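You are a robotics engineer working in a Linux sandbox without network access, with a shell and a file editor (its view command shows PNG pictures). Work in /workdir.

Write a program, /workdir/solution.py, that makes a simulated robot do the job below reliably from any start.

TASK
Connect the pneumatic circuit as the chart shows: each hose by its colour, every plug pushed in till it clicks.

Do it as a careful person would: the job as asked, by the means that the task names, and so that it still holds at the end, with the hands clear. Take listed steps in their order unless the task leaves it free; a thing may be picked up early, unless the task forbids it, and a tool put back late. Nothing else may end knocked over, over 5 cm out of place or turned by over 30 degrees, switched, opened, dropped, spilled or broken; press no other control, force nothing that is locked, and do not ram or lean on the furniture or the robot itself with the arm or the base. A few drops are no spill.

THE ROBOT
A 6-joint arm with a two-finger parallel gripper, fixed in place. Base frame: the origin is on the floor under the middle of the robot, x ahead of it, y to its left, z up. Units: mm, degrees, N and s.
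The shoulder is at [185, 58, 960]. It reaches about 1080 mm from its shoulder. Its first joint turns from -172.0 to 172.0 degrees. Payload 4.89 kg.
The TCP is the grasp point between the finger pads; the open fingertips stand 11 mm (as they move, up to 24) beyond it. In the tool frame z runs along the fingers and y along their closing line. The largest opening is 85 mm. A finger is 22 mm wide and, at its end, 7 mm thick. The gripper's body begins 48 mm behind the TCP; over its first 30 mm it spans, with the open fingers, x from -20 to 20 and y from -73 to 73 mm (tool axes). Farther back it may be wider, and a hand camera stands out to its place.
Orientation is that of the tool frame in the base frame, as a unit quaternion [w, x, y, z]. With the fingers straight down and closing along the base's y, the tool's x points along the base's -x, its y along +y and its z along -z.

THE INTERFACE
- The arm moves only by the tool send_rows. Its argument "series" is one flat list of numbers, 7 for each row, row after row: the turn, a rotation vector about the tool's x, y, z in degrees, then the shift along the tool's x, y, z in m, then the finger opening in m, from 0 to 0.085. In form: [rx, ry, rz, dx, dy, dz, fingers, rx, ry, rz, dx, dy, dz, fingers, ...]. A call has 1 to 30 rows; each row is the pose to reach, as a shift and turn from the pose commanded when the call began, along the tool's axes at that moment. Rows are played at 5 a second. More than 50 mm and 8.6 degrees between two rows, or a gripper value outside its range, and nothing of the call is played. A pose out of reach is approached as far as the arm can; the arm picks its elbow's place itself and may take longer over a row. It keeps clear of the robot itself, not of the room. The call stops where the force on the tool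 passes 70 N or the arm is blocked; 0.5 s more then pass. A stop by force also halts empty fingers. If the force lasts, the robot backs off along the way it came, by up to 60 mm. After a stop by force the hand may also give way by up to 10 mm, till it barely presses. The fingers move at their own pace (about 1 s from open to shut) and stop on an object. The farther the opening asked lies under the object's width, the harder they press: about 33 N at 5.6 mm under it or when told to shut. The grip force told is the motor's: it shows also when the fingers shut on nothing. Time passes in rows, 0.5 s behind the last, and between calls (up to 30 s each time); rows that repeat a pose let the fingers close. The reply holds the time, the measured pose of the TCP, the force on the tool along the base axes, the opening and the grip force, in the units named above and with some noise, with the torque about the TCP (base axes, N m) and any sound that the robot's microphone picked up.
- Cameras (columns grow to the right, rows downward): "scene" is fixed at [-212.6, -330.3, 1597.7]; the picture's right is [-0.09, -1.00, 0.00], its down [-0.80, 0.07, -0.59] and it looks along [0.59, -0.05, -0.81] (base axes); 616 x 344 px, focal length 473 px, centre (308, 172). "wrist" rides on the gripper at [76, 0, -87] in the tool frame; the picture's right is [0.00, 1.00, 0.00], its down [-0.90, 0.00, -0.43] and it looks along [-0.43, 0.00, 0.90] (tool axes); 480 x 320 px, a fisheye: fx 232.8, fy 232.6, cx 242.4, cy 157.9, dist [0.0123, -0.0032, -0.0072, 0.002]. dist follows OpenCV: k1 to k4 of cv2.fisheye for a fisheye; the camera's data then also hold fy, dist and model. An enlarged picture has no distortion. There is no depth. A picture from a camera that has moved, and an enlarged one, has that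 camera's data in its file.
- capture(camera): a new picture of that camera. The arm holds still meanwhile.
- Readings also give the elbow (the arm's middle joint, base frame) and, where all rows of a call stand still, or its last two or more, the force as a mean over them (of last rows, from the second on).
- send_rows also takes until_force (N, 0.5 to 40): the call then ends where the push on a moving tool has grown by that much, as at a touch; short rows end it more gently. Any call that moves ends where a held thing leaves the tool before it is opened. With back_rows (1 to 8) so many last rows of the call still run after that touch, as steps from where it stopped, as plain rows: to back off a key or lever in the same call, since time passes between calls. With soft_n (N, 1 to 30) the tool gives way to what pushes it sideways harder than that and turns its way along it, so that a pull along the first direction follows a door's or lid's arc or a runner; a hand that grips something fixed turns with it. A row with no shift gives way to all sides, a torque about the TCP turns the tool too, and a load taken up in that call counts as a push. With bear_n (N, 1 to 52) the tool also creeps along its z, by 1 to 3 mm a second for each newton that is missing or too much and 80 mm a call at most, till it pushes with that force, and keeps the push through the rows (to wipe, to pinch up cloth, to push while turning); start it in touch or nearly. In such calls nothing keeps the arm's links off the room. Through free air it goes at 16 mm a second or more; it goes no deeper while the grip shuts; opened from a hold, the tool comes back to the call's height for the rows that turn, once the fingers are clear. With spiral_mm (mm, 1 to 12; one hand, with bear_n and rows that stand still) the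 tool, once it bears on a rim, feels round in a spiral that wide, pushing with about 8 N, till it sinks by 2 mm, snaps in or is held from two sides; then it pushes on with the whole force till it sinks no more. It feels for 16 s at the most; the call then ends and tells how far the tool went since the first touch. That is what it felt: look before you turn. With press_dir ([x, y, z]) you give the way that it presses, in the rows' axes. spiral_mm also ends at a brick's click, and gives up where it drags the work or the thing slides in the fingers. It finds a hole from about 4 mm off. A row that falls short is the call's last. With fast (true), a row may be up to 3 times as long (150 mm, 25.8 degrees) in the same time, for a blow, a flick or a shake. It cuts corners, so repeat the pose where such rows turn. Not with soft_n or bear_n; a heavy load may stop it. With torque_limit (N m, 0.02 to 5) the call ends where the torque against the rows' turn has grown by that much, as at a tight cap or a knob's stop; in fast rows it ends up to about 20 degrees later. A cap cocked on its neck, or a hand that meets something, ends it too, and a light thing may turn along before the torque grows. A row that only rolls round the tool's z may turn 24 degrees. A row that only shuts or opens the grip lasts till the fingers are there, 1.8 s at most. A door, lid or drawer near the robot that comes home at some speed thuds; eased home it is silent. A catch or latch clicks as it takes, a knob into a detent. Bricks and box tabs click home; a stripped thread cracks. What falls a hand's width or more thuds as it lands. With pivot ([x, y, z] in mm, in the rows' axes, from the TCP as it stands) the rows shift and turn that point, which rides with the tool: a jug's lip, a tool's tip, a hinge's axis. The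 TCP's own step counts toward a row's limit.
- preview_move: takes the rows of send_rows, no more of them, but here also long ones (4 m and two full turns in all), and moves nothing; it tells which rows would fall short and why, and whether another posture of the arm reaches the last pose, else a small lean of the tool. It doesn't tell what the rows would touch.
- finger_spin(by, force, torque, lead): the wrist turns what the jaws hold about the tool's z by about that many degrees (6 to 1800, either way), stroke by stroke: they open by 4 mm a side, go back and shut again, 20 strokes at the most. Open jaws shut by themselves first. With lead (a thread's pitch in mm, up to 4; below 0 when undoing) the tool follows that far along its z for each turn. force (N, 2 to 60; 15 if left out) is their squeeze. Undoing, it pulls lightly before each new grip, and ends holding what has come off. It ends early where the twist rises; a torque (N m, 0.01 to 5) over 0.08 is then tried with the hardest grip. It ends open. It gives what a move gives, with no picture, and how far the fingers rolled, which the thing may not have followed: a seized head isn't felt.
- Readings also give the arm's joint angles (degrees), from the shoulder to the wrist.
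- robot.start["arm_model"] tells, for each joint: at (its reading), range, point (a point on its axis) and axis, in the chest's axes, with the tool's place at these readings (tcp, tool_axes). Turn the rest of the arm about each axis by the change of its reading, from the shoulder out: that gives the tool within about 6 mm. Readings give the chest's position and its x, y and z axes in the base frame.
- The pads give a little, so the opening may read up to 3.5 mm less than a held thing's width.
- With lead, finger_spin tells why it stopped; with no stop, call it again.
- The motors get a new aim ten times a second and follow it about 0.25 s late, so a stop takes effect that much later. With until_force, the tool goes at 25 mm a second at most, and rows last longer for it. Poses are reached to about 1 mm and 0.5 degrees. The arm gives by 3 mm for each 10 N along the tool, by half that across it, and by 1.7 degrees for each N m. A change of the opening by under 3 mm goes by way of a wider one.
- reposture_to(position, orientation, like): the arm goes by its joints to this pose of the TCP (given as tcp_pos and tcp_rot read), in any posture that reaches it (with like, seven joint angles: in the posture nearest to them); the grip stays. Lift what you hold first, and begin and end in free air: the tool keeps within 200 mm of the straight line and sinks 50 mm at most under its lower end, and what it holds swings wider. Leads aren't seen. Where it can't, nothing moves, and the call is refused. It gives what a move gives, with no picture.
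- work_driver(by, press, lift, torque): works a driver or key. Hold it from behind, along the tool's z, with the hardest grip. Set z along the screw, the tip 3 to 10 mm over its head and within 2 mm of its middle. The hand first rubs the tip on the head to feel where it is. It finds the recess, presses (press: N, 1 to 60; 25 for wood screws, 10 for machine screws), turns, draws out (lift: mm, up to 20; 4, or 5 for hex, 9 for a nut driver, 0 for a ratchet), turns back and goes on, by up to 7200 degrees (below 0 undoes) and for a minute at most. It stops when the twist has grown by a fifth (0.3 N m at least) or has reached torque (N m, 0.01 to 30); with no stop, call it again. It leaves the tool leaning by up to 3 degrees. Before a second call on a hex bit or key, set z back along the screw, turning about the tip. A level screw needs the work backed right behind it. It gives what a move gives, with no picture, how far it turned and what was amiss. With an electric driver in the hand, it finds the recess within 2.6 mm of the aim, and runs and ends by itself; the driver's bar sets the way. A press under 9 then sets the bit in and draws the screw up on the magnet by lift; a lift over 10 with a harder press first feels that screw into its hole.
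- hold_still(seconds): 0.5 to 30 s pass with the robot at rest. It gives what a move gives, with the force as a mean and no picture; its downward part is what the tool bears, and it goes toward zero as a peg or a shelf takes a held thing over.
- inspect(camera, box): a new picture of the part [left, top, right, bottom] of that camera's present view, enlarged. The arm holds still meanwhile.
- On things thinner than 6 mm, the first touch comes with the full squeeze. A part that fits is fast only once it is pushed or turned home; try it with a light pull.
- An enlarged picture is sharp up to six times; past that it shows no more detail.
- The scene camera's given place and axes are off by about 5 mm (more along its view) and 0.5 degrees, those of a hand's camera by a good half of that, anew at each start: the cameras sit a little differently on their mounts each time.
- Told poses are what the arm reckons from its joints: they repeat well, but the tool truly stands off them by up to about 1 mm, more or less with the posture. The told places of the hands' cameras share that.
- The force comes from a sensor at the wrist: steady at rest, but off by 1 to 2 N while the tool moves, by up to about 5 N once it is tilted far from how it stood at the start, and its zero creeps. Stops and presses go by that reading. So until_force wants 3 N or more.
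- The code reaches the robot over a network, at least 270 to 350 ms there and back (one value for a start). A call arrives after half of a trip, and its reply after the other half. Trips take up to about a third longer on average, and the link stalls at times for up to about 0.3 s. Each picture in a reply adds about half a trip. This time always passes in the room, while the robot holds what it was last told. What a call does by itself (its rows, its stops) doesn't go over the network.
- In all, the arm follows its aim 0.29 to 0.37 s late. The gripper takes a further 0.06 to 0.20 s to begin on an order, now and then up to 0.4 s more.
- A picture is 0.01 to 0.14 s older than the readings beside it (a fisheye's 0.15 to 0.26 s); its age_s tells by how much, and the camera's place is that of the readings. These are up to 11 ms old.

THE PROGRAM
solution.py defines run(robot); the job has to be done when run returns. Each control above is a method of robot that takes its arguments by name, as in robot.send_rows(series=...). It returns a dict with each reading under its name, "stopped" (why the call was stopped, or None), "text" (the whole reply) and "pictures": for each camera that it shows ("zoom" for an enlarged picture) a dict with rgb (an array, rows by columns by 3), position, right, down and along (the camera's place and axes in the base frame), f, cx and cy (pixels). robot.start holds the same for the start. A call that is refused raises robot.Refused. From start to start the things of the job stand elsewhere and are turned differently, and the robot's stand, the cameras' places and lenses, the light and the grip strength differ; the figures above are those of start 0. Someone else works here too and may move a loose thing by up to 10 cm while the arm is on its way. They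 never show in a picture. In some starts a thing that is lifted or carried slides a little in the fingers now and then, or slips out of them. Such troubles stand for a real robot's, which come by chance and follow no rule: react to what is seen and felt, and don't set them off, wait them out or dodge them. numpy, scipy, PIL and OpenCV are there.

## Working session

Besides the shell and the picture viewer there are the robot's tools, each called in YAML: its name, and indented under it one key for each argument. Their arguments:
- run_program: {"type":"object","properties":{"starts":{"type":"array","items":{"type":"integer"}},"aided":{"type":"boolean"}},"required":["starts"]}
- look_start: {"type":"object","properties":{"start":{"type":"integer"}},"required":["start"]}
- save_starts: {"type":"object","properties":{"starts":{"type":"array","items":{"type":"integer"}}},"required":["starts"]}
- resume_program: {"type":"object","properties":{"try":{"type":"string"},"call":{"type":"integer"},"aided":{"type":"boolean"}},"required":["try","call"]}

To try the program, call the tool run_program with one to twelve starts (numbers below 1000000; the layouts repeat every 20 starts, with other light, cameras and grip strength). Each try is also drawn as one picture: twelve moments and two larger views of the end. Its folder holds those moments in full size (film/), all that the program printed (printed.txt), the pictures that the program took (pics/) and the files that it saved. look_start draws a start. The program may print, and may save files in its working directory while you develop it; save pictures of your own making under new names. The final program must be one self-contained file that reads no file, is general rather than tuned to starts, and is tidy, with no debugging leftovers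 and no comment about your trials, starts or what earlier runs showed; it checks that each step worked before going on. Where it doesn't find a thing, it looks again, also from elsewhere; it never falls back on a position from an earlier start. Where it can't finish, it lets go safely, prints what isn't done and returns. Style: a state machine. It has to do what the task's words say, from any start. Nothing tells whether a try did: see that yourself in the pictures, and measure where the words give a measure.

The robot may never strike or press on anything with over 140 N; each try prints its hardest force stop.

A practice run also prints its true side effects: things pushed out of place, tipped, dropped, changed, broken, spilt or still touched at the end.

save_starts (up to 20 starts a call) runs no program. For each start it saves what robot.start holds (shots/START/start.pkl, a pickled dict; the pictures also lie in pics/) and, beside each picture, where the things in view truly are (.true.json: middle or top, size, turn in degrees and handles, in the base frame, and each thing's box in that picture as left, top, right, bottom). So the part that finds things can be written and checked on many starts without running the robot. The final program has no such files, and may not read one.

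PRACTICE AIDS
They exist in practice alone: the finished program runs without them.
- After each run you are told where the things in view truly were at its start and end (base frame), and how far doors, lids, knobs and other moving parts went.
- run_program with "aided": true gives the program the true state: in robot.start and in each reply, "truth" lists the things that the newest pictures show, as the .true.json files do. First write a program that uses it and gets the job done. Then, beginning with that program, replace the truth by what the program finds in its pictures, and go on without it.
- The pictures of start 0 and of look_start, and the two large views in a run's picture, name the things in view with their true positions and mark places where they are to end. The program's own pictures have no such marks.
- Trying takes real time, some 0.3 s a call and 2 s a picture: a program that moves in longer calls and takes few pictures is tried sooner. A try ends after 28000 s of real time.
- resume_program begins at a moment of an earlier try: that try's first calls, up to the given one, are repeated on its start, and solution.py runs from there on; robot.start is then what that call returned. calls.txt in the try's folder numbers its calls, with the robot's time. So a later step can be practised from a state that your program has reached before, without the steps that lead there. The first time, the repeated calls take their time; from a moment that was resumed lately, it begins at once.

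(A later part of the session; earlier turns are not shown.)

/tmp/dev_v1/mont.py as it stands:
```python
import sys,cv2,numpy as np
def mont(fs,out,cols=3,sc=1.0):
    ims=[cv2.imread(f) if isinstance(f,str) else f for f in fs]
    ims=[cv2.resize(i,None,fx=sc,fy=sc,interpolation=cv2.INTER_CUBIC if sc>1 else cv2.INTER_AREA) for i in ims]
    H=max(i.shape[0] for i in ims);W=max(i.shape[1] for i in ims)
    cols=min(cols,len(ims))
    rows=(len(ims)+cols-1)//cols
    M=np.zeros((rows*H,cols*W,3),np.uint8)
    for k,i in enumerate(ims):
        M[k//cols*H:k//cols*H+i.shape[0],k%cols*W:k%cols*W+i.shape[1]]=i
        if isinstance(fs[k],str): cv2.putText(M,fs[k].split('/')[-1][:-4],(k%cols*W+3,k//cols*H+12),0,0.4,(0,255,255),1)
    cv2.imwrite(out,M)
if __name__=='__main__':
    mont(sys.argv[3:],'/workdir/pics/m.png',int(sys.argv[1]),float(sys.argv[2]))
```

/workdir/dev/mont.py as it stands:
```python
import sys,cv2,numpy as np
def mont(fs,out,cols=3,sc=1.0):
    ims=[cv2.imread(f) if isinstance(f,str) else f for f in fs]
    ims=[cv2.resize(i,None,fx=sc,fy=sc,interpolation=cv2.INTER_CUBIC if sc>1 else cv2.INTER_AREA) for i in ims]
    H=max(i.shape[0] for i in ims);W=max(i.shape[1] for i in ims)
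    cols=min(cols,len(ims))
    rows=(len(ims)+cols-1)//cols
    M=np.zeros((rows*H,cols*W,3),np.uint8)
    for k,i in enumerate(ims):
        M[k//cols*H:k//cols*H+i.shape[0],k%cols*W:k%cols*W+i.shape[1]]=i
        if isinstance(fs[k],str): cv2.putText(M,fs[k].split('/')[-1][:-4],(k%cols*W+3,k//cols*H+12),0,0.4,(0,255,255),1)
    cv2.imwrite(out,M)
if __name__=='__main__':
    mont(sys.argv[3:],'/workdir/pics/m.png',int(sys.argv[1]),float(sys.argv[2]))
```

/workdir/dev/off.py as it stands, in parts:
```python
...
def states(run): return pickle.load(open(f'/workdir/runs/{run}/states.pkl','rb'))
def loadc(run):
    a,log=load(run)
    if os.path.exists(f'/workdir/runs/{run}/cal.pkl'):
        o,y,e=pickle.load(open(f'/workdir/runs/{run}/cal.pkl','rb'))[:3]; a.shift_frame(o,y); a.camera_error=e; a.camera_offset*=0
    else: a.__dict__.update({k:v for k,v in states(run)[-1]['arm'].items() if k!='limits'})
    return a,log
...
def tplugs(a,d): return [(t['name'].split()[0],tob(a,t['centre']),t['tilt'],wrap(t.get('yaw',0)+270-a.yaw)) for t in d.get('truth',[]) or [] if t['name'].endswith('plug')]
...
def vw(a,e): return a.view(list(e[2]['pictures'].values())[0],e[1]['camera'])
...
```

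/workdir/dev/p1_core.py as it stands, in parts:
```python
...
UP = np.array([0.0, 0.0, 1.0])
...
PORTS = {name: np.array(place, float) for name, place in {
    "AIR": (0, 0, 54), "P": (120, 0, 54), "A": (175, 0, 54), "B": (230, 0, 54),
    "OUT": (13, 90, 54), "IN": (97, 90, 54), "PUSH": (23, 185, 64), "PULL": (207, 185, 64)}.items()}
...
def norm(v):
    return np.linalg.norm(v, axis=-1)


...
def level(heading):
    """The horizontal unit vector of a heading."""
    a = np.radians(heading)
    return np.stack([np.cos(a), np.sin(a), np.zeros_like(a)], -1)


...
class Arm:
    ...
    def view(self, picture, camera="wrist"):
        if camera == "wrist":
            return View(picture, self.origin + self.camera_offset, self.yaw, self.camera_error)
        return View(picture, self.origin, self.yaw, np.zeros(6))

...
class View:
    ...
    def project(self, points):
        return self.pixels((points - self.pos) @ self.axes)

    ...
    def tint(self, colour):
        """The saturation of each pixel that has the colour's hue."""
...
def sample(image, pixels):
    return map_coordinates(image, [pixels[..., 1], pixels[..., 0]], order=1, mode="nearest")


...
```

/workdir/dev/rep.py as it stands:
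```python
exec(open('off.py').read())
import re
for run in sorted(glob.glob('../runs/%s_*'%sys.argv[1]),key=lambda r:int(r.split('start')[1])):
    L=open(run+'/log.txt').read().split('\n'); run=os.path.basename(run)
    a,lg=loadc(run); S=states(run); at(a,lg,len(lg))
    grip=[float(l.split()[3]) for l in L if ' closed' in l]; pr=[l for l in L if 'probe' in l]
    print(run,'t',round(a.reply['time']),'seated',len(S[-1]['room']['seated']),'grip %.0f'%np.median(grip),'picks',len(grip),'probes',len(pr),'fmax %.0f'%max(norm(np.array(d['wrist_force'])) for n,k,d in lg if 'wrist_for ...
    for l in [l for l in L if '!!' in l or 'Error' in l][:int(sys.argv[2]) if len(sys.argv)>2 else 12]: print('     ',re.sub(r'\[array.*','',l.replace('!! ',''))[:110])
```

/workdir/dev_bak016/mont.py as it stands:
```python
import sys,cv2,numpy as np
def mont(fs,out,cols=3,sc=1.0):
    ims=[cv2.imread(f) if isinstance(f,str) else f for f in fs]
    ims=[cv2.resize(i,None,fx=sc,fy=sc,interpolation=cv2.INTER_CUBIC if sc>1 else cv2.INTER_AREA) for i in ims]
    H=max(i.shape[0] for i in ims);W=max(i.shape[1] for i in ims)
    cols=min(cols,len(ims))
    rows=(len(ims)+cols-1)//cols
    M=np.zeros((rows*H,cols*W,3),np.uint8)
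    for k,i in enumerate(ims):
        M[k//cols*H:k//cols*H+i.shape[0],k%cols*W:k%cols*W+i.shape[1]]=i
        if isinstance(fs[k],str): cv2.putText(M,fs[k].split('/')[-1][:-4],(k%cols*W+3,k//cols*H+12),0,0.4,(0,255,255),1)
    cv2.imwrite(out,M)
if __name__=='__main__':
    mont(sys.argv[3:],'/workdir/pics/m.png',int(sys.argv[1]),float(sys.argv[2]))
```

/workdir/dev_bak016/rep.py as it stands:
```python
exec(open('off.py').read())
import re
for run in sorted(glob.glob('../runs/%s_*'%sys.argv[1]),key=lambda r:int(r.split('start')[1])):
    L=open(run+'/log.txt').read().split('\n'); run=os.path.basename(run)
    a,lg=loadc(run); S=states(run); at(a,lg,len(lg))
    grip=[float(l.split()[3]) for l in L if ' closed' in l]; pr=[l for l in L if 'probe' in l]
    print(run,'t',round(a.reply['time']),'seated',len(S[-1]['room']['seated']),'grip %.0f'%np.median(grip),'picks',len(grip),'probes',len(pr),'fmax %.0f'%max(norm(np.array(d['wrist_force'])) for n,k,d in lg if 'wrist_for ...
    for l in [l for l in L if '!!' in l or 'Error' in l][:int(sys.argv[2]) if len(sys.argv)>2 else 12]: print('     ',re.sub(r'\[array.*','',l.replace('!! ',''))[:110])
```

run_program:
  starts: [29,32,33,35,36,37,38,39,26,31,24,30]
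  aided: true

```text
start 29: the program ran to its end; ended at 727 s after 324 calls; force stops 0; side effects: none; picture: runs/020_start29/film.png
truly, at the start (base frame, mm): red hose middle [289.0, -595.0, 743.0]; red hose plug middle [193.0, -548.0, 747.0], turned -102.0 degrees; red hose plug middle [182.0, -598.0, 747.0], turned -102.0 degrees; blue hose middle [868.0, -150.0, 743.0]; blue hose plug middle [796.0, -69.0, 747.0], turned -125.0 degrees; blue hose plug middle [767.0, -112.0, 747.0], turned -125.0 degrees; black hose middle [404.0, -571.0, 743.0]; black hose plug middle [329.0, -494.0, 747.0], turned -121.0 degrees; black hose plug middle [302.0, -538.0, 747.0], turned -122.0 degrees; orange hose middle [693.0, -154.0, 743.0]; orange hose plug middle [655.0, -54.0, 747.0], turned -145.0 degrees; orange hose plug middle [612.0, -84.0, 747.0], turned -145.0 degrees; yellow cloth middle [100.0, -727.0, 757.0], its own corners [[224.0, -710.0, 745.0], [105.0, -590.0, 745.0], [-21.0, -728.0, 745.0], [117.0, -846.0, 745.0]], 45% lying open; grey wash tub middle [165.0, -787.0, 762.0], turned -135.0 degrees; blue cloth middle [230.0, -847.0, 757.0], its own corners [[356.0, -843.0, 745.0], [205.0, -756.0, 745.0], [103.0, -858.0, 745.0], [209.0, -967.0, 745.0]], 44% lying open; lens cleaner bottle middle [-63.0, -793.0, 784.0], turned -135.0 degrees
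truly, at the end (base frame, mm): red hose middle [587.0, -305.0, 844.0]; red hose plug middle [577.0, -231.0, 805.0], turned -134.0 degrees; red hose plug middle [492.0, -315.0, 805.0], turned -3.0 degrees; blue hose middle [550.0, -323.0, 817.0]; blue hose plug middle [572.0, -363.0, 805.0], turned 46.0 degrees; blue hose plug middle [452.0, -355.0, 806.0], turned -177.0 degrees; black hose middle [698.0, -361.0, 838.0]; black hose plug middle [691.0, -378.0, 815.0], turned -56.0 degrees; black hose plug middle [631.0, -303.0, 805.0], turned -106.0 degrees; orange hose middle [473.0, -490.0, 828.0]; orange hose plug middle [414.0, -393.0, 805.0], turned 138.0 degrees; orange hose plug middle [561.0, -507.0, 815.0], turned -165.0 degrees
All eight plugs have clicked in.

start 32: the program ran to its end; ended at 627 s after 309 calls; force stops 0; side effects: none; picture: runs/020_start32/film.png
truly, at the start (base frame, mm): red hose middle [290.0, -554.0, 743.0]; red hose plug middle [209.0, -483.0, 747.0], turned -117.0 degrees; red hose plug middle [185.0, -529.0, 747.0], turned -117.0 degrees; blue hose middle [756.0, -179.0, 745.0]; blue hose plug middle [743.0, -75.0, 747.0], turned -161.0 degrees; blue hose plug middle [702.0, -85.0, 747.0], turned -163.0 degrees; black hose middle [383.0, -531.0, 743.0]; black hose plug middle [303.0, -454.0, 747.0], turned -108.0 degrees; black hose plug middle [287.0, -503.0, 747.0], turned -108.0 degrees; orange hose middle [748.0, -203.0, 745.0]; orange hose plug middle [668.0, -126.0, 747.0], turned -123.0 degrees; yellow cloth middle [100.0, -727.0, 757.0], its own corners [[224.0, -710.0, 745.0], [105.0, -590.0, 745.0], [-21.0, -728.0, 745.0], [117.0, -846.0, 745.0]], 45% lying open
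truly, at the end (base frame, mm): red hose middle [567.0, -309.0, 826.0]; red hose plug middle [492.0, -316.0, 805.0], turned -150.0 degrees; red hose plug middle [577.0, -231.0, 805.0], turned -91.0 degrees; blue hose middle [517.0, -411.0, 859.0]; blue hose plug middle [453.0, -354.0, 805.0], turned -158.0 degrees; blue hose plug middle [572.0, -363.0, 805.0], turned -120.0 degrees; black hose middle [707.0, -349.0, 813.0]; black hose plug middle [691.0, -377.0, 815.0], turned -89.0 degrees; black hose plug middle [631.0, -303.0, 805.0], turned -26.0 degrees; orange hose middle [476.0, -496.0, 825.0]; orange hose plug middle [561.0, -508.0, 815.0], turned -167.0 degrees; orange hose plug middle [415.0, -393.0, 805.0], turned -115.0 degrees
All eight plugs have clicked in.

start 33: the program ran to its end; ended at 740 s after 333 calls; force stops 0; side effects: none; picture: runs/020_start33/film.png
truly, at the start (base frame, mm): red hose middle [162.0, -666.0, 743.0]; red hose plug middle [78.0, -599.0, 747.0], turned -115.0 degrees; red hose plug middle [56.0, -646.0, 747.0], turned -115.0 degrees; blue hose middle [745.0, -252.0, 743.0]; blue hose plug middle [674.0, -170.0, 747.0], turned -126.0 degrees; blue hose plug middle [644.0, -212.0, 747.0], turned -126.0 degrees; black hose middle [280.0, -663.0, 743.0]; black hose plug middle [240.0, -563.0, 747.0], turned -144.0 degrees; black hose plug middle [198.0, -594.0, 747.0], turned -144.0 degrees; orange hose middle [676.0, -322.0, 743.0]; orange hose plug middle [607.0, -239.0, 747.0], turned -126.0 degrees; orange hose plug middle [576.0, -281.0, 747.0], turned -126.0 degrees; yellow cloth middle [-41.0, -797.0, 757.0], its own corners [[83.0, -781.0, 745.0], [-37.0, -661.0, 745.0], [-162.0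, -799.0, 745.0], [-25.0, -916.0, 745.0]], 45% lying open; grey wash tub middle [23.0, -858.0, 762.0], turned -135.0 degrees
truly, at the end (base frame, mm): red hose middle [444.0, -367.0, 846.0]; red hose plug middle [436.0, -301.0, 805.0], turned -73.0 degrees; red hose plug middle [351.0, -386.0, 805.0], turned -27.0 degrees; blue hose middle [410.0, -392.0, 831.0]; blue hose plug middle [311.0, -425.0, 806.0], turned -139.0 degrees; blue hose plug middle [431.0, -434.0, 805.0], turned -105.0 degrees; black hose middle [565.0, -422.0, 815.0]; black hose plug middle [550.0, -449.0, 815.0], turned -75.0 degrees; black hose plug middle [490.0, -374.0, 805.0], turned -94.0 degrees; orange hose middle [331.0, -568.0, 828.0]; orange hose plug middle [420.0, -578.0, 815.0], turned -166.0 degrees; orange hose plug middle [273.0, -464.0, 805.0], turned -140.0 degrees
Setback: a move ended early (stopped in row 12: the held thing left the tool; the commanded pose is now the measured one)
All eight plugs have clicked in.

start 35: the program ran to its end; ended at 672 s after 313 calls; force stops 0; side effects: none; picture: runs/020_start35/film.png
truly, at the start (base frame, mm): red hose middle [312.0, -637.0, 743.0]; red hose plug middle [294.0, -532.0, 747.0], turned -156.0 degrees; red hose plug middle [246.0, -552.0, 747.0], turned -156.0 degrees; blue hose middle [842.0, -43.0, 743.0]; blue hose plug middle [764.0, 31.0, 747.0], turned -120.0 degrees; blue hose plug middle [738.0, -14.0, 747.0], turned -120.0 degrees; black hose middle [434.0, -524.0, 743.0]; black hose plug middle [375.0, -434.0, 747.0], turned -133.0 degrees; black hose plug middle [339.0, -472.0, 747.0], turned -133.0 degrees; orange hose middle [813.0, -253.0, 743.0]; orange hose plug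 middle [756.0, -162.0, 747.0], turned -134.0 degrees; orange hose plug middle [720.0, -199.0, 747.0], turned -134.0 degrees; circuit chart middle [849.0, -519.0, 873.0], turned -151.0 degrees
truly, at the end (base frame, mm): red hose middle [622.0, -270.0, 844.0]; red hose plug middle [612.0, -195.0, 805.0], turned -121.0 degrees; red hose plug middle [528.0, -280.0, 805.0], turned -2.0 degrees; blue hose middle [584.0, -284.0, 818.0]; blue hose plug middle [488.0, -319.0, 806.0], turned -113.0 degrees; blue hose plug middle [607.0, -327.0, 805.0], turned -105.0 degrees; black hose middle [724.0, -316.0, 814.0]; black hose plug middle [667.0, -268.0, 805.0], turned 174.0 degrees; black hose plug middle [727.0, -342.0, 815.0], turned -104.0 degrees; orange hose middle [514.0, -461.0, 824.0]; orange hose plug middle [597.0, -472.0, 815.0], turned -149.0 degrees; orange hose plug middle [450.0, -358.0, 805.0], turned -109.0 degrees
All eight plugs have clicked in.

start 36: the program ran to its end; ended at 702 s after 329 calls; force stops 0; side effects: none; picture: runs/020_start36/film.png
truly, at the start (base frame, mm): red hose middle [208.0, -627.0, 743.0]; red hose plug middle [133.0, -550.0, 747.0], turned -122.0 degrees; red hose plug middle [105.0, -594.0, 747.0], turned -122.0 degrees; blue hose middle [746.0, -117.0, 743.0]; black hose middle [327.0, -633.0, 743.0]; black hose plug middle [271.0, -542.0, 747.0], turned -135.0 degrees; black hose plug middle [235.0, -579.0, 747.0], turned -135.0 degrees; orange hose middle [702.0, -279.0, 743.0]; yellow cloth middle [-6.0, -762.0, 757.0], its own corners [[118.0, -745.0, 745.0], [-1.0, -626.0, 745.0], [-127.0, -763.0, 745.0], [10.0, -881.0, 745.0]], 45% lying open
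truly, at the end (base frame, mm): red hose middle [468.0, -341.0, 840.0]; red hose plug middle [386.0, -351.0, 805.0], turned -133.0 degrees; red hose plug middle [472.0, -266.0, 806.0], turned -84.0 degrees; blue hose middle [449.0, -355.0, 831.0]; blue hose plug middle [348.0, -390.0, 806.0], turned -60.0 degrees; blue hose plug middle [466.0, -398.0, 805.0], turned -116.0 degrees; black hose middle [609.0, -367.0, 817.0]; black hose plug middle [525.0, -339.0, 805.0], turned -166.0 degrees; black hose plug middle [586.0, -413.0, 816.0], turned -86.0 degrees; orange hose middle [362.0, -532.0, 847.0]; orange hose plug middle [308.0, -429.0, 805.0], turned 35.0 degrees; orange hose plug middle [455.0, -543.0, 815.0], turned -152.0 degrees
Setback: a move ended early (stopped in row 11: the held thing left the tool; the commanded pose is now the measured one)
All eight plugs have clicked in.

start 37: the program ran to its end; ended at 747 s after 324 calls; force stops 0; side effects: none; picture: runs/020_start37/film.png
truly, at the start (base frame, mm): red hose middle [295.0, -760.0, 743.0]; red hose plug middle [258.0, -659.0, 747.0], turned -146.0 degrees; red hose plug middle [215.0, -688.0, 747.0], turned -146.0 degrees; blue hose middle [757.0, -181.0, 743.0]; black hose middle [286.0, -603.0, 743.0]; black hose plug middle [213.0, -524.0, 747.0], turned -124.0 degrees; black hose plug middle [184.0, -567.0, 747.0], turned -124.0 degrees; orange hose middle [689.0, -337.0, 743.0]; orange hose plug middle [633.0, -245.0, 747.0], turned -135.0 degrees; orange hose plug middle [596.0, -282.0, 747.0], turned -135.0 degrees
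truly, at the end (base frame, mm): red hose middle [503.0, -381.0, 843.0]; red hose plug middle [421.0, -386.0, 805.0], turned -133.0 degrees; red hose plug middle [507.0, -302.0, 806.0], turned -115.0 degrees; blue hose middle [471.0, -381.0, 846.0]; blue hose plug middle [501.0, -433.0, 805.0], turned 65.0 degrees; blue hose plug middle [383.0, -425.0, 805.0], turned -170.0 degrees; black hose middle [645.0, -392.0, 825.0]; black hose plug middle [621.0, -448.0, 815.0], turned -72.0 degrees; black hose plug middle [561.0, -374.0, 805.0], turned 0.0 degrees; orange hose middle [414.0, -552.0, 813.0]; orange hose plug middle [344.0, -464.0, 805.0], turned -179.0 degrees; orange hose plug middle [492.0, -579.0, 816.0], turned 135.0 degrees
All eight plugs have clicked in.

start 38: the program ran to its end; ended at 716 s after 337 calls; force stops 0; side effects: none; picture: runs/020_start38/film.png
truly, at the start (base frame, mm): red hose middle [203.0, -733.0, 743.0]; red hose plug middle [165.0, -633.0, 747.0], turned -145.0 degrees; red hose plug middle [122.0, -662.0, 747.0], turned -145.0 degrees; blue hose middle [732.0, -206.0, 743.0]; blue hose plug middle [643.0, -145.0, 747.0], turned -110.0 degrees; blue hose plug middle [625.0, -194.0, 747.0], turned -111.0 degrees; black hose middle [241.0, -618.0, 743.0]; black hose plug middle [179.0, -531.0, 747.0], turned -131.0 degrees; black hose plug middle [145.0, -570.0, 747.0], turned -131.0 degrees; orange hose middle [583.0, -283.0, 743.0]; orange hose plug middle [523.0, -194.0, 747.0], turned -132.0 degrees; orange hose plug middle [489.0, -232.0, 747.0], turned -132.0 degrees
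truly, at the end (base frame, mm): red hose middle [441.0, -370.0, 845.0]; red hose plug middle [436.0, -301.0, 805.0], turned -76.0 degrees; red hose plug middle [351.0, -386.0, 805.0], turned -56.0 degrees; blue hose middle [409.0, -391.0, 827.0]; blue hose plug middle [311.0, -424.0, 806.0], turned -135.0 degrees; blue hose plug middle [430.0, -434.0, 805.0], turned -104.0 degrees; black hose middle [564.0, -438.0, 824.0]; black hose plug middle [550.0, -449.0, 815.0], turned -64.0 degrees; black hose plug middle [490.0, -374.0, 805.0], turned -107.0 degrees; orange hose middle [331.0, -569.0, 830.0]; orange hose plug middle [420.0, -578.0, 816.0], turned -156.0 degrees; orange hose plug middle [273.0, -464.0, 805.0], turned -146.0 degrees
Setback: a move ended early (stopped in row 12: the held thing left the tool; the commanded pose is now the measured one)
All eight plugs have clicked in.

start 39: the program ran to its end; ended at 672 s after 310 calls; force stops 0; side effects: none; picture: runs/020_start39/film.png
truly, at the start (base frame, mm): red hose middle [218.0, -571.0, 743.0]; red hose plug middle [158.0, -481.0, 747.0], turned -132.0 degrees; red hose plug middle [124.0, -520.0, 747.0], turned -132.0 degrees; blue hose middle [829.0, -158.0, 743.0]; blue hose plug middle [768.0, -68.0, 747.0], turned -132.0 degrees; blue hose plug middle [734.0, -107.0, 747.0], turned -132.0 degrees; black hose middle [327.0, -488.0, 743.0]; black hose plug middle [239.0, -421.0, 747.0], turned -107.0 degrees; black hose plug middle [224.0, -471.0, 747.0], turned -107.0 degrees; orange hose middle [657.0, -159.0, 743.0]; orange hose plug middle [630.0, -56.0, 747.0], turned -153.0 degrees; orange hose plug middle [583.0, -79.0, 747.0], turned -153.0 degrees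; yellow cloth middle [65.0, -691.0, 757.0], its own corners [[189.0, -675.0, 745.0], [69.0, -555.0, 745.0], [-56.0, -693.0, 745.0], [81.0, -810.0, 745.0]], 45% lying open
truly, at the end (base frame, mm): red hose middle [532.0, -275.0, 827.0]; red hose plug middle [457.0, -280.0, 805.0], turned -168.0 degrees; red hose plug middle [542.0, -195.0, 805.0], turned -63.0 degrees; blue hose middle [478.0, -370.0, 860.0]; blue hose plug middle [418.0, -318.0, 806.0], turned 120.0 degrees; blue hose plug middle [536.0, -327.0, 805.0], turned -105.0 degrees; black hose middle [649.0, -340.0, 817.0]; black hose plug middle [596.0, -268.0, 805.0], turned -91.0 degrees; black hose plug middle [656.0, -343.0, 816.0], turned 78.0 degrees; orange hose middle [438.0, -462.0, 830.0]; orange hose plug middle [526.0, -472.0, 815.0], turned -163.0 degrees; orange hose plug middle [379.0, -357.0, 805.0], turned -140.0 degrees
All eight plugs have clicked in.

start 26: the program ran to its end; ended at 671 s after 302 calls; force stops 0; side effects: none; picture: runs/020_start26/film.png
truly, at the start (base frame, mm): red hose middle [189.0, -637.0, 760.0]; red hose plug middle [84.0, -620.0, 747.0], turned 74.0 degrees; red hose plug middle [96.0, -671.0, 747.0], turned 107.0 degrees; blue hose middle [679.0, -158.0, 743.0]; blue hose plug middle [635.0, -60.0, 747.0], turned -142.0 degrees; blue hose plug middle [594.0, -91.0, 747.0], turned -142.0 degrees; black hose middle [208.0, -612.0, 765.0]; black hose plug middle [217.0, -504.0, 748.0], turned -39.0 degrees; black hose plug middle [179.0, -520.0, 747.0], turned -168.0 degrees; orange hose middle [640.0, -306.0, 743.0]; orange hose plug middle [599.0, -216.0, 747.0], turned -156.0 degrees
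truly, at the end (base frame, mm): red hose middle [476.0, -332.0, 857.0]; red hose plug middle [385.0, -350.0, 806.0], turned -127.0 degrees; red hose plug middle [470.0, -266.0, 805.0], turned -104.0 degrees; blue hose middle [439.0, -345.0, 846.0]; blue hose plug middle [466.0, -397.0, 806.0], turned 46.0 degrees; blue hose plug middle [347.0, -390.0, 805.0], turned 173.0 degrees; black hose middle [564.0, -430.0, 831.0]; black hose plug middle [525.0, -339.0, 805.0], turned -138.0 degrees; black hose plug middle [585.0, -414.0, 816.0], turned 99.0 degrees; orange hose middle [385.0, -516.0, 810.0]; orange hose plug middle [308.0, -429.0, 805.0], turned 175.0 degrees; orange hose plug middle [456.0, -543.0, 815.0], turned 119.0 degrees
All eight plugs have clicked in.

start 31: the program ran to its end; ended at 690 s after 317 calls; force stops 0; side effects: none; picture: runs/020_start31/film.png
truly, at the start (base frame, mm): red hose middle [145.0, -751.0, 743.0]; red hose plug middle [111.0, -649.0, 747.0], turned -147.0 degrees; red hose plug middle [67.0, -677.0, 747.0], turned -147.0 degrees; blue hose middle [645.0, -127.0, 743.0]; blue hose plug middle [584.0, -38.0, 747.0], turned -132.0 degrees; blue hose plug middle [549.0, -77.0, 747.0], turned -132.0 degrees; black hose middle [285.0, -652.0, 743.0]; black hose plug middle [201.0, -580.0, 747.0], turned -110.0 degrees; black hose plug middle [184.0, -629.0, 747.0], turned -110.0 degrees; orange hose middle [666.0, -282.0, 743.0]; orange hose plug middle [589.0, -206.0, 747.0], turned -120.0 degrees; orange hose plug middle [563.0, -251.0, 747.0], turned -120.0 degrees; yellow cloth middle [-41.0, -797.0, 757.0], its own corners [[83.0, -781.0, 745.0], [-37.0, -661.0, 745.0], [-162.0, -799.0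, 745.0], [-25.0, -916.0, 745.0]], 45% lying open
truly, at the end (base frame, mm): red hose middle [446.0, -371.0, 848.0]; red hose plug middle [435.0, -301.0, 805.0], turned -121.0 degrees; red hose plug middle [351.0, -386.0, 805.0], turned 12.0 degrees; blue hose middle [411.0, -390.0, 832.0]; blue hose plug middle [311.0, -425.0, 805.0], turned -111.0 degrees; blue hose plug middle [431.0, -433.0, 805.0], turned -104.0 degrees; black hose middle [559.0, -401.0, 836.0]; black hose plug middle [490.0, -374.0, 805.0], turned -154.0 degrees; black hose plug middle [550.0, -448.0, 815.0], turned -77.0 degrees; orange hose middle [327.0, -567.0, 846.0]; orange hose plug middle [273.0, -463.0, 805.0], turned 42.0 degrees; orange hose plug middle [420.0, -578.0, 815.0], turned -149.0 degrees
All eight plugs have clicked in.

start 24: the program ran to its end; ended at 663 s after 315 calls; force stops 0; side effects: none; picture: runs/020_start24/film.png
truly, at the start (base frame, mm): red hose middle [252.0, -714.0, 743.0]; red hose plug middle [170.0, -645.0, 747.0], turned -116.0 degrees; red hose plug middle [147.0, -692.0, 747.0], turned -116.0 degrees; blue hose middle [770.0, -216.0, 743.0]; blue hose plug middle [736.0, -114.0, 747.0], turned -148.0 degrees; blue hose plug middle [692.0, -142.0, 747.0], turned -148.0 degrees; black hose middle [290.0, -599.0, 743.0]; black hose plug middle [237.0, -505.0, 747.0], turned -137.0 degrees; black hose plug middle [200.0, -541.0, 747.0], turned -137.0 degrees; orange hose middle [750.0, -325.0, 743.0]; orange hose plug middle [666.0, -257.0, 747.0], turned -115.0 degrees; orange hose plug middle [644.0, -303.0, 747.0], turned -115.0 degrees
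truly, at the end (base frame, mm): red hose middle [500.0, -374.0, 825.0]; red hose plug middle [421.0, -386.0, 805.0], turned -121.0 degrees; red hose plug middle [506.0, -301.0, 805.0], turned -92.0 degrees; blue hose middle [481.0, -458.0, 826.0]; blue hose plug middle [383.0, -425.0, 805.0], turned -180.0 degrees; blue hose plug middle [501.0, -434.0, 805.0], turned -161.0 degrees; black hose middle [644.0, -399.0, 816.0]; black hose plug middle [561.0, -374.0, 805.0], turned -153.0 degrees; black hose plug middle [621.0, -448.0, 815.0], turned -82.0 degrees; orange hose middle [406.0, -568.0, 824.0]; orange hose plug middle [491.0, -579.0, 815.0], turned -151.0 degrees; orange hose plug middle [344.0, -464.0, 805.0], turned -132.0 degrees
All eight plugs have clicked in.

start 30: the program ran to its end; ended at 727 s after 334 calls; force stops 0; side effects: none; picture: runs/020_start30/film.png
truly, at the start (base frame, mm): red hose middle [229.0, -769.0, 743.0]; red hose plug middle [187.0, -671.0, 747.0], turned -143.0 degrees; red hose plug middle [145.0, -703.0, 747.0], turned -143.0 degrees; blue hose middle [591.0, -186.0, 743.0]; blue hose plug middle [569.0, -81.0, 747.0], turned -154.0 degrees; blue hose plug middle [522.0, -104.0, 747.0], turned -154.0 degrees; black hose middle [272.0, -675.0, 743.0]; black hose plug middle [217.0, -582.0, 747.0], turned -136.0 degrees; black hose plug middle [180.0, -618.0, 747.0], turned -136.0 degrees; orange hose middle [583.0, -299.0, 743.0]; orange hose plug middle [533.0, -203.0, 747.0], turned -139.0 degrees; orange hose plug middle [494.0, -238.0, 747.0], turned -139.0 degrees
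truly, at the end (base frame, mm): red hose middle [443.0, -369.0, 842.0]; red hose plug middle [436.0, -301.0, 805.0], turned -77.0 degrees; red hose plug middle [351.0, -386.0, 805.0], turned -51.0 degrees; blue hose middle [411.0, -455.0, 826.0]; blue hose plug middle [312.0, -425.0, 805.0], turned 175.0 degrees; blue hose plug middle [431.0, -432.0, 806.0], turned -148.0 degrees; black hose middle [536.0, -457.0, 824.0]; black hose plug middle [490.0, -374.0, 805.0], turned -103.0 degrees; black hose plug middle [550.0, -448.0, 815.0], turned 104.0 degrees; orange hose middle [338.0, -555.0, 815.0]; orange hose plug middle [273.0, -464.0, 805.0], turned 160.0 degrees; orange hose plug middle [420.0, -578.0, 815.0], turned 135.0 degrees
Setback: a move ended early (stopped in row 13: the held thing left the tool; the commanded pose is now the measured one)
All eight plugs have clicked in.
```

```bash
cd /workdir/dev; python3 rep.py 020
```

```text
020_start24 t 663 seated 8 grip 33 picks 8 probes 8 fmax 16 legF 2.7
020_start26 t 670 seated 8 grip 44 picks 8 probes 8 fmax 17 legF 3.8
020_start29 t 726 seated 8 grip 42 picks 8 probes 8 fmax 20 legF 4.5
020_start30 t 727 seated 8 grip 29 picks 9 probes 8 fmax 20 legF 3.1
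      109 setback a move ended early (stopped in row 13: the held thing left the tool; the commanded pose is now the
020_start31 t 690 seated 8 grip 35 picks 8 probes 8 fmax 18 legF 2.1
020_start32 t 627 seated 8 grip 39 picks 8 probes 8 fmax 17 legF 3.1
020_start33 t 740 seated 8 grip 36 picks 9 probes 8 fmax 19 legF 4.0
      253 setback a move ended early (stopped in row 12: the held thing left the tool; the commanded pose is now the
020_start35 t 672 seated 8 grip 22 picks 8 probes 8 fmax 20 legF 2.7
020_start36 t 702 seated 8 grip 25 picks 9 probes 8 fmax 17 legF 2.4
      147 setback a move ended early (stopped in row 11: the held thing left the tool; the commanded pose is now the
020_start37 t 747 seated 8 grip 27 picks 8 probes 8 fmax 17 legF 2.8
020_start38 t 716 seated 8 grip 37 picks 9 probes 10 fmax 20 legF 4.5
      183 setback a move ended early (stopped in row 12: the held thing left the tool; the commanded pose is now the
020_start39 t 672 seated 8 grip 25 picks 8 probes 8 fmax 17 legF 4.4
```

View /workdir/runs/020_start38/film.png

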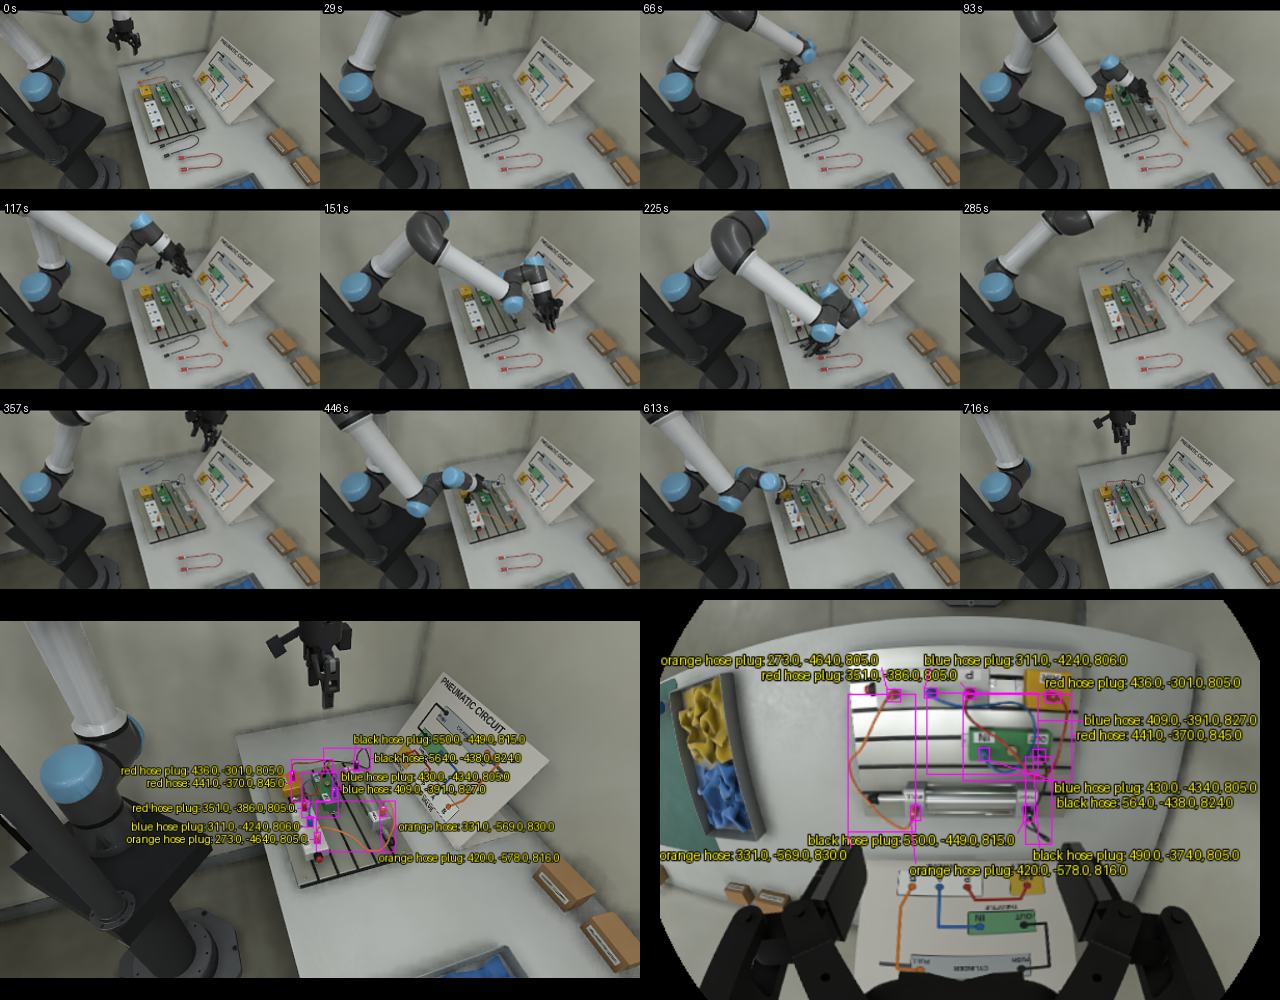

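```bash
cd /workdir/dev; cat > t34.py <<'E'
exec(open('off.py').read())
Rr={}
for run in sorted(glob.glob('../runs/016_*')+glob.glob('../runs/020_*')):
    run=run[8:]; a,lg=loadc(run); S=states(run)
    for s,n in zip(S,S[1:]):
        if s['state']!='check_board': continue
        I=[k for k in range(s['i'],n['i']) if lg[k][0]=='inspect'][:3]; vs=[vw(a,lg[k]) for k in I]
        if len(vs)<3: continue
        T=sum([tplugs(a,lg[k][2]) for k in I],[])
        for port in PORTS:
            c=[t[0] for t in T if norm(t[1]-PORTS[port]-11*UP)<5]
            circles = PORTS[port] + np.array([6.2, 2.5])[:, None, None] * level(np.arange(0, 360, 20.0))
            x=np.array([(sample(view.tint("blue"), view.project(circles)) > 0.3).mean(1) for view in vs])
            Rr.setdefault('empty' if not c else 'blue' if c[0]=='blue' else 'other',[]).append((np.median(x[:,0]-x[:,1]),*np.median(x,0)))
for k,v in Rr.items():
    v=np.array(sorted(v)); print(k,len(v)); print((v[:8] if k=='empty' else v[-8:]).round(2).tolist())
E
python3 t34.py
```

```text
empty 276
[[0.17, 1.0, 0.83], [0.39, 1.0, 0.61], [0.44, 1.0, 0.56], [0.44, 1.0, 0.56], [0.44, 1.0, 0.56], [0.5, 1.0, 0.5], [0.5, 1.0, 0.5], [0.5, 1.0, 0.5]]
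other 344
[[0.5, 0.5, 0.0], [0.5, 0.5, 0.0], [0.5, 0.5, 0.0], [0.5, 0.5, 0.0], [0.56, 0.56, 0.0], [0.56, 0.56, 0.0], [0.56, 0.56, 0.0], [0.56, 0.56, 0.0]]
blue 84
[[0.0, 1.0, 1.0], [0.0, 1.0, 1.0], [0.0, 1.0, 1.0], [0.0, 1.0, 1.0], [0.0, 1.0, 1.0], [0.0, 1.0, 1.0], [0.0, 1.0, 1.0], [0.0, 1.0, 1.0]]
```

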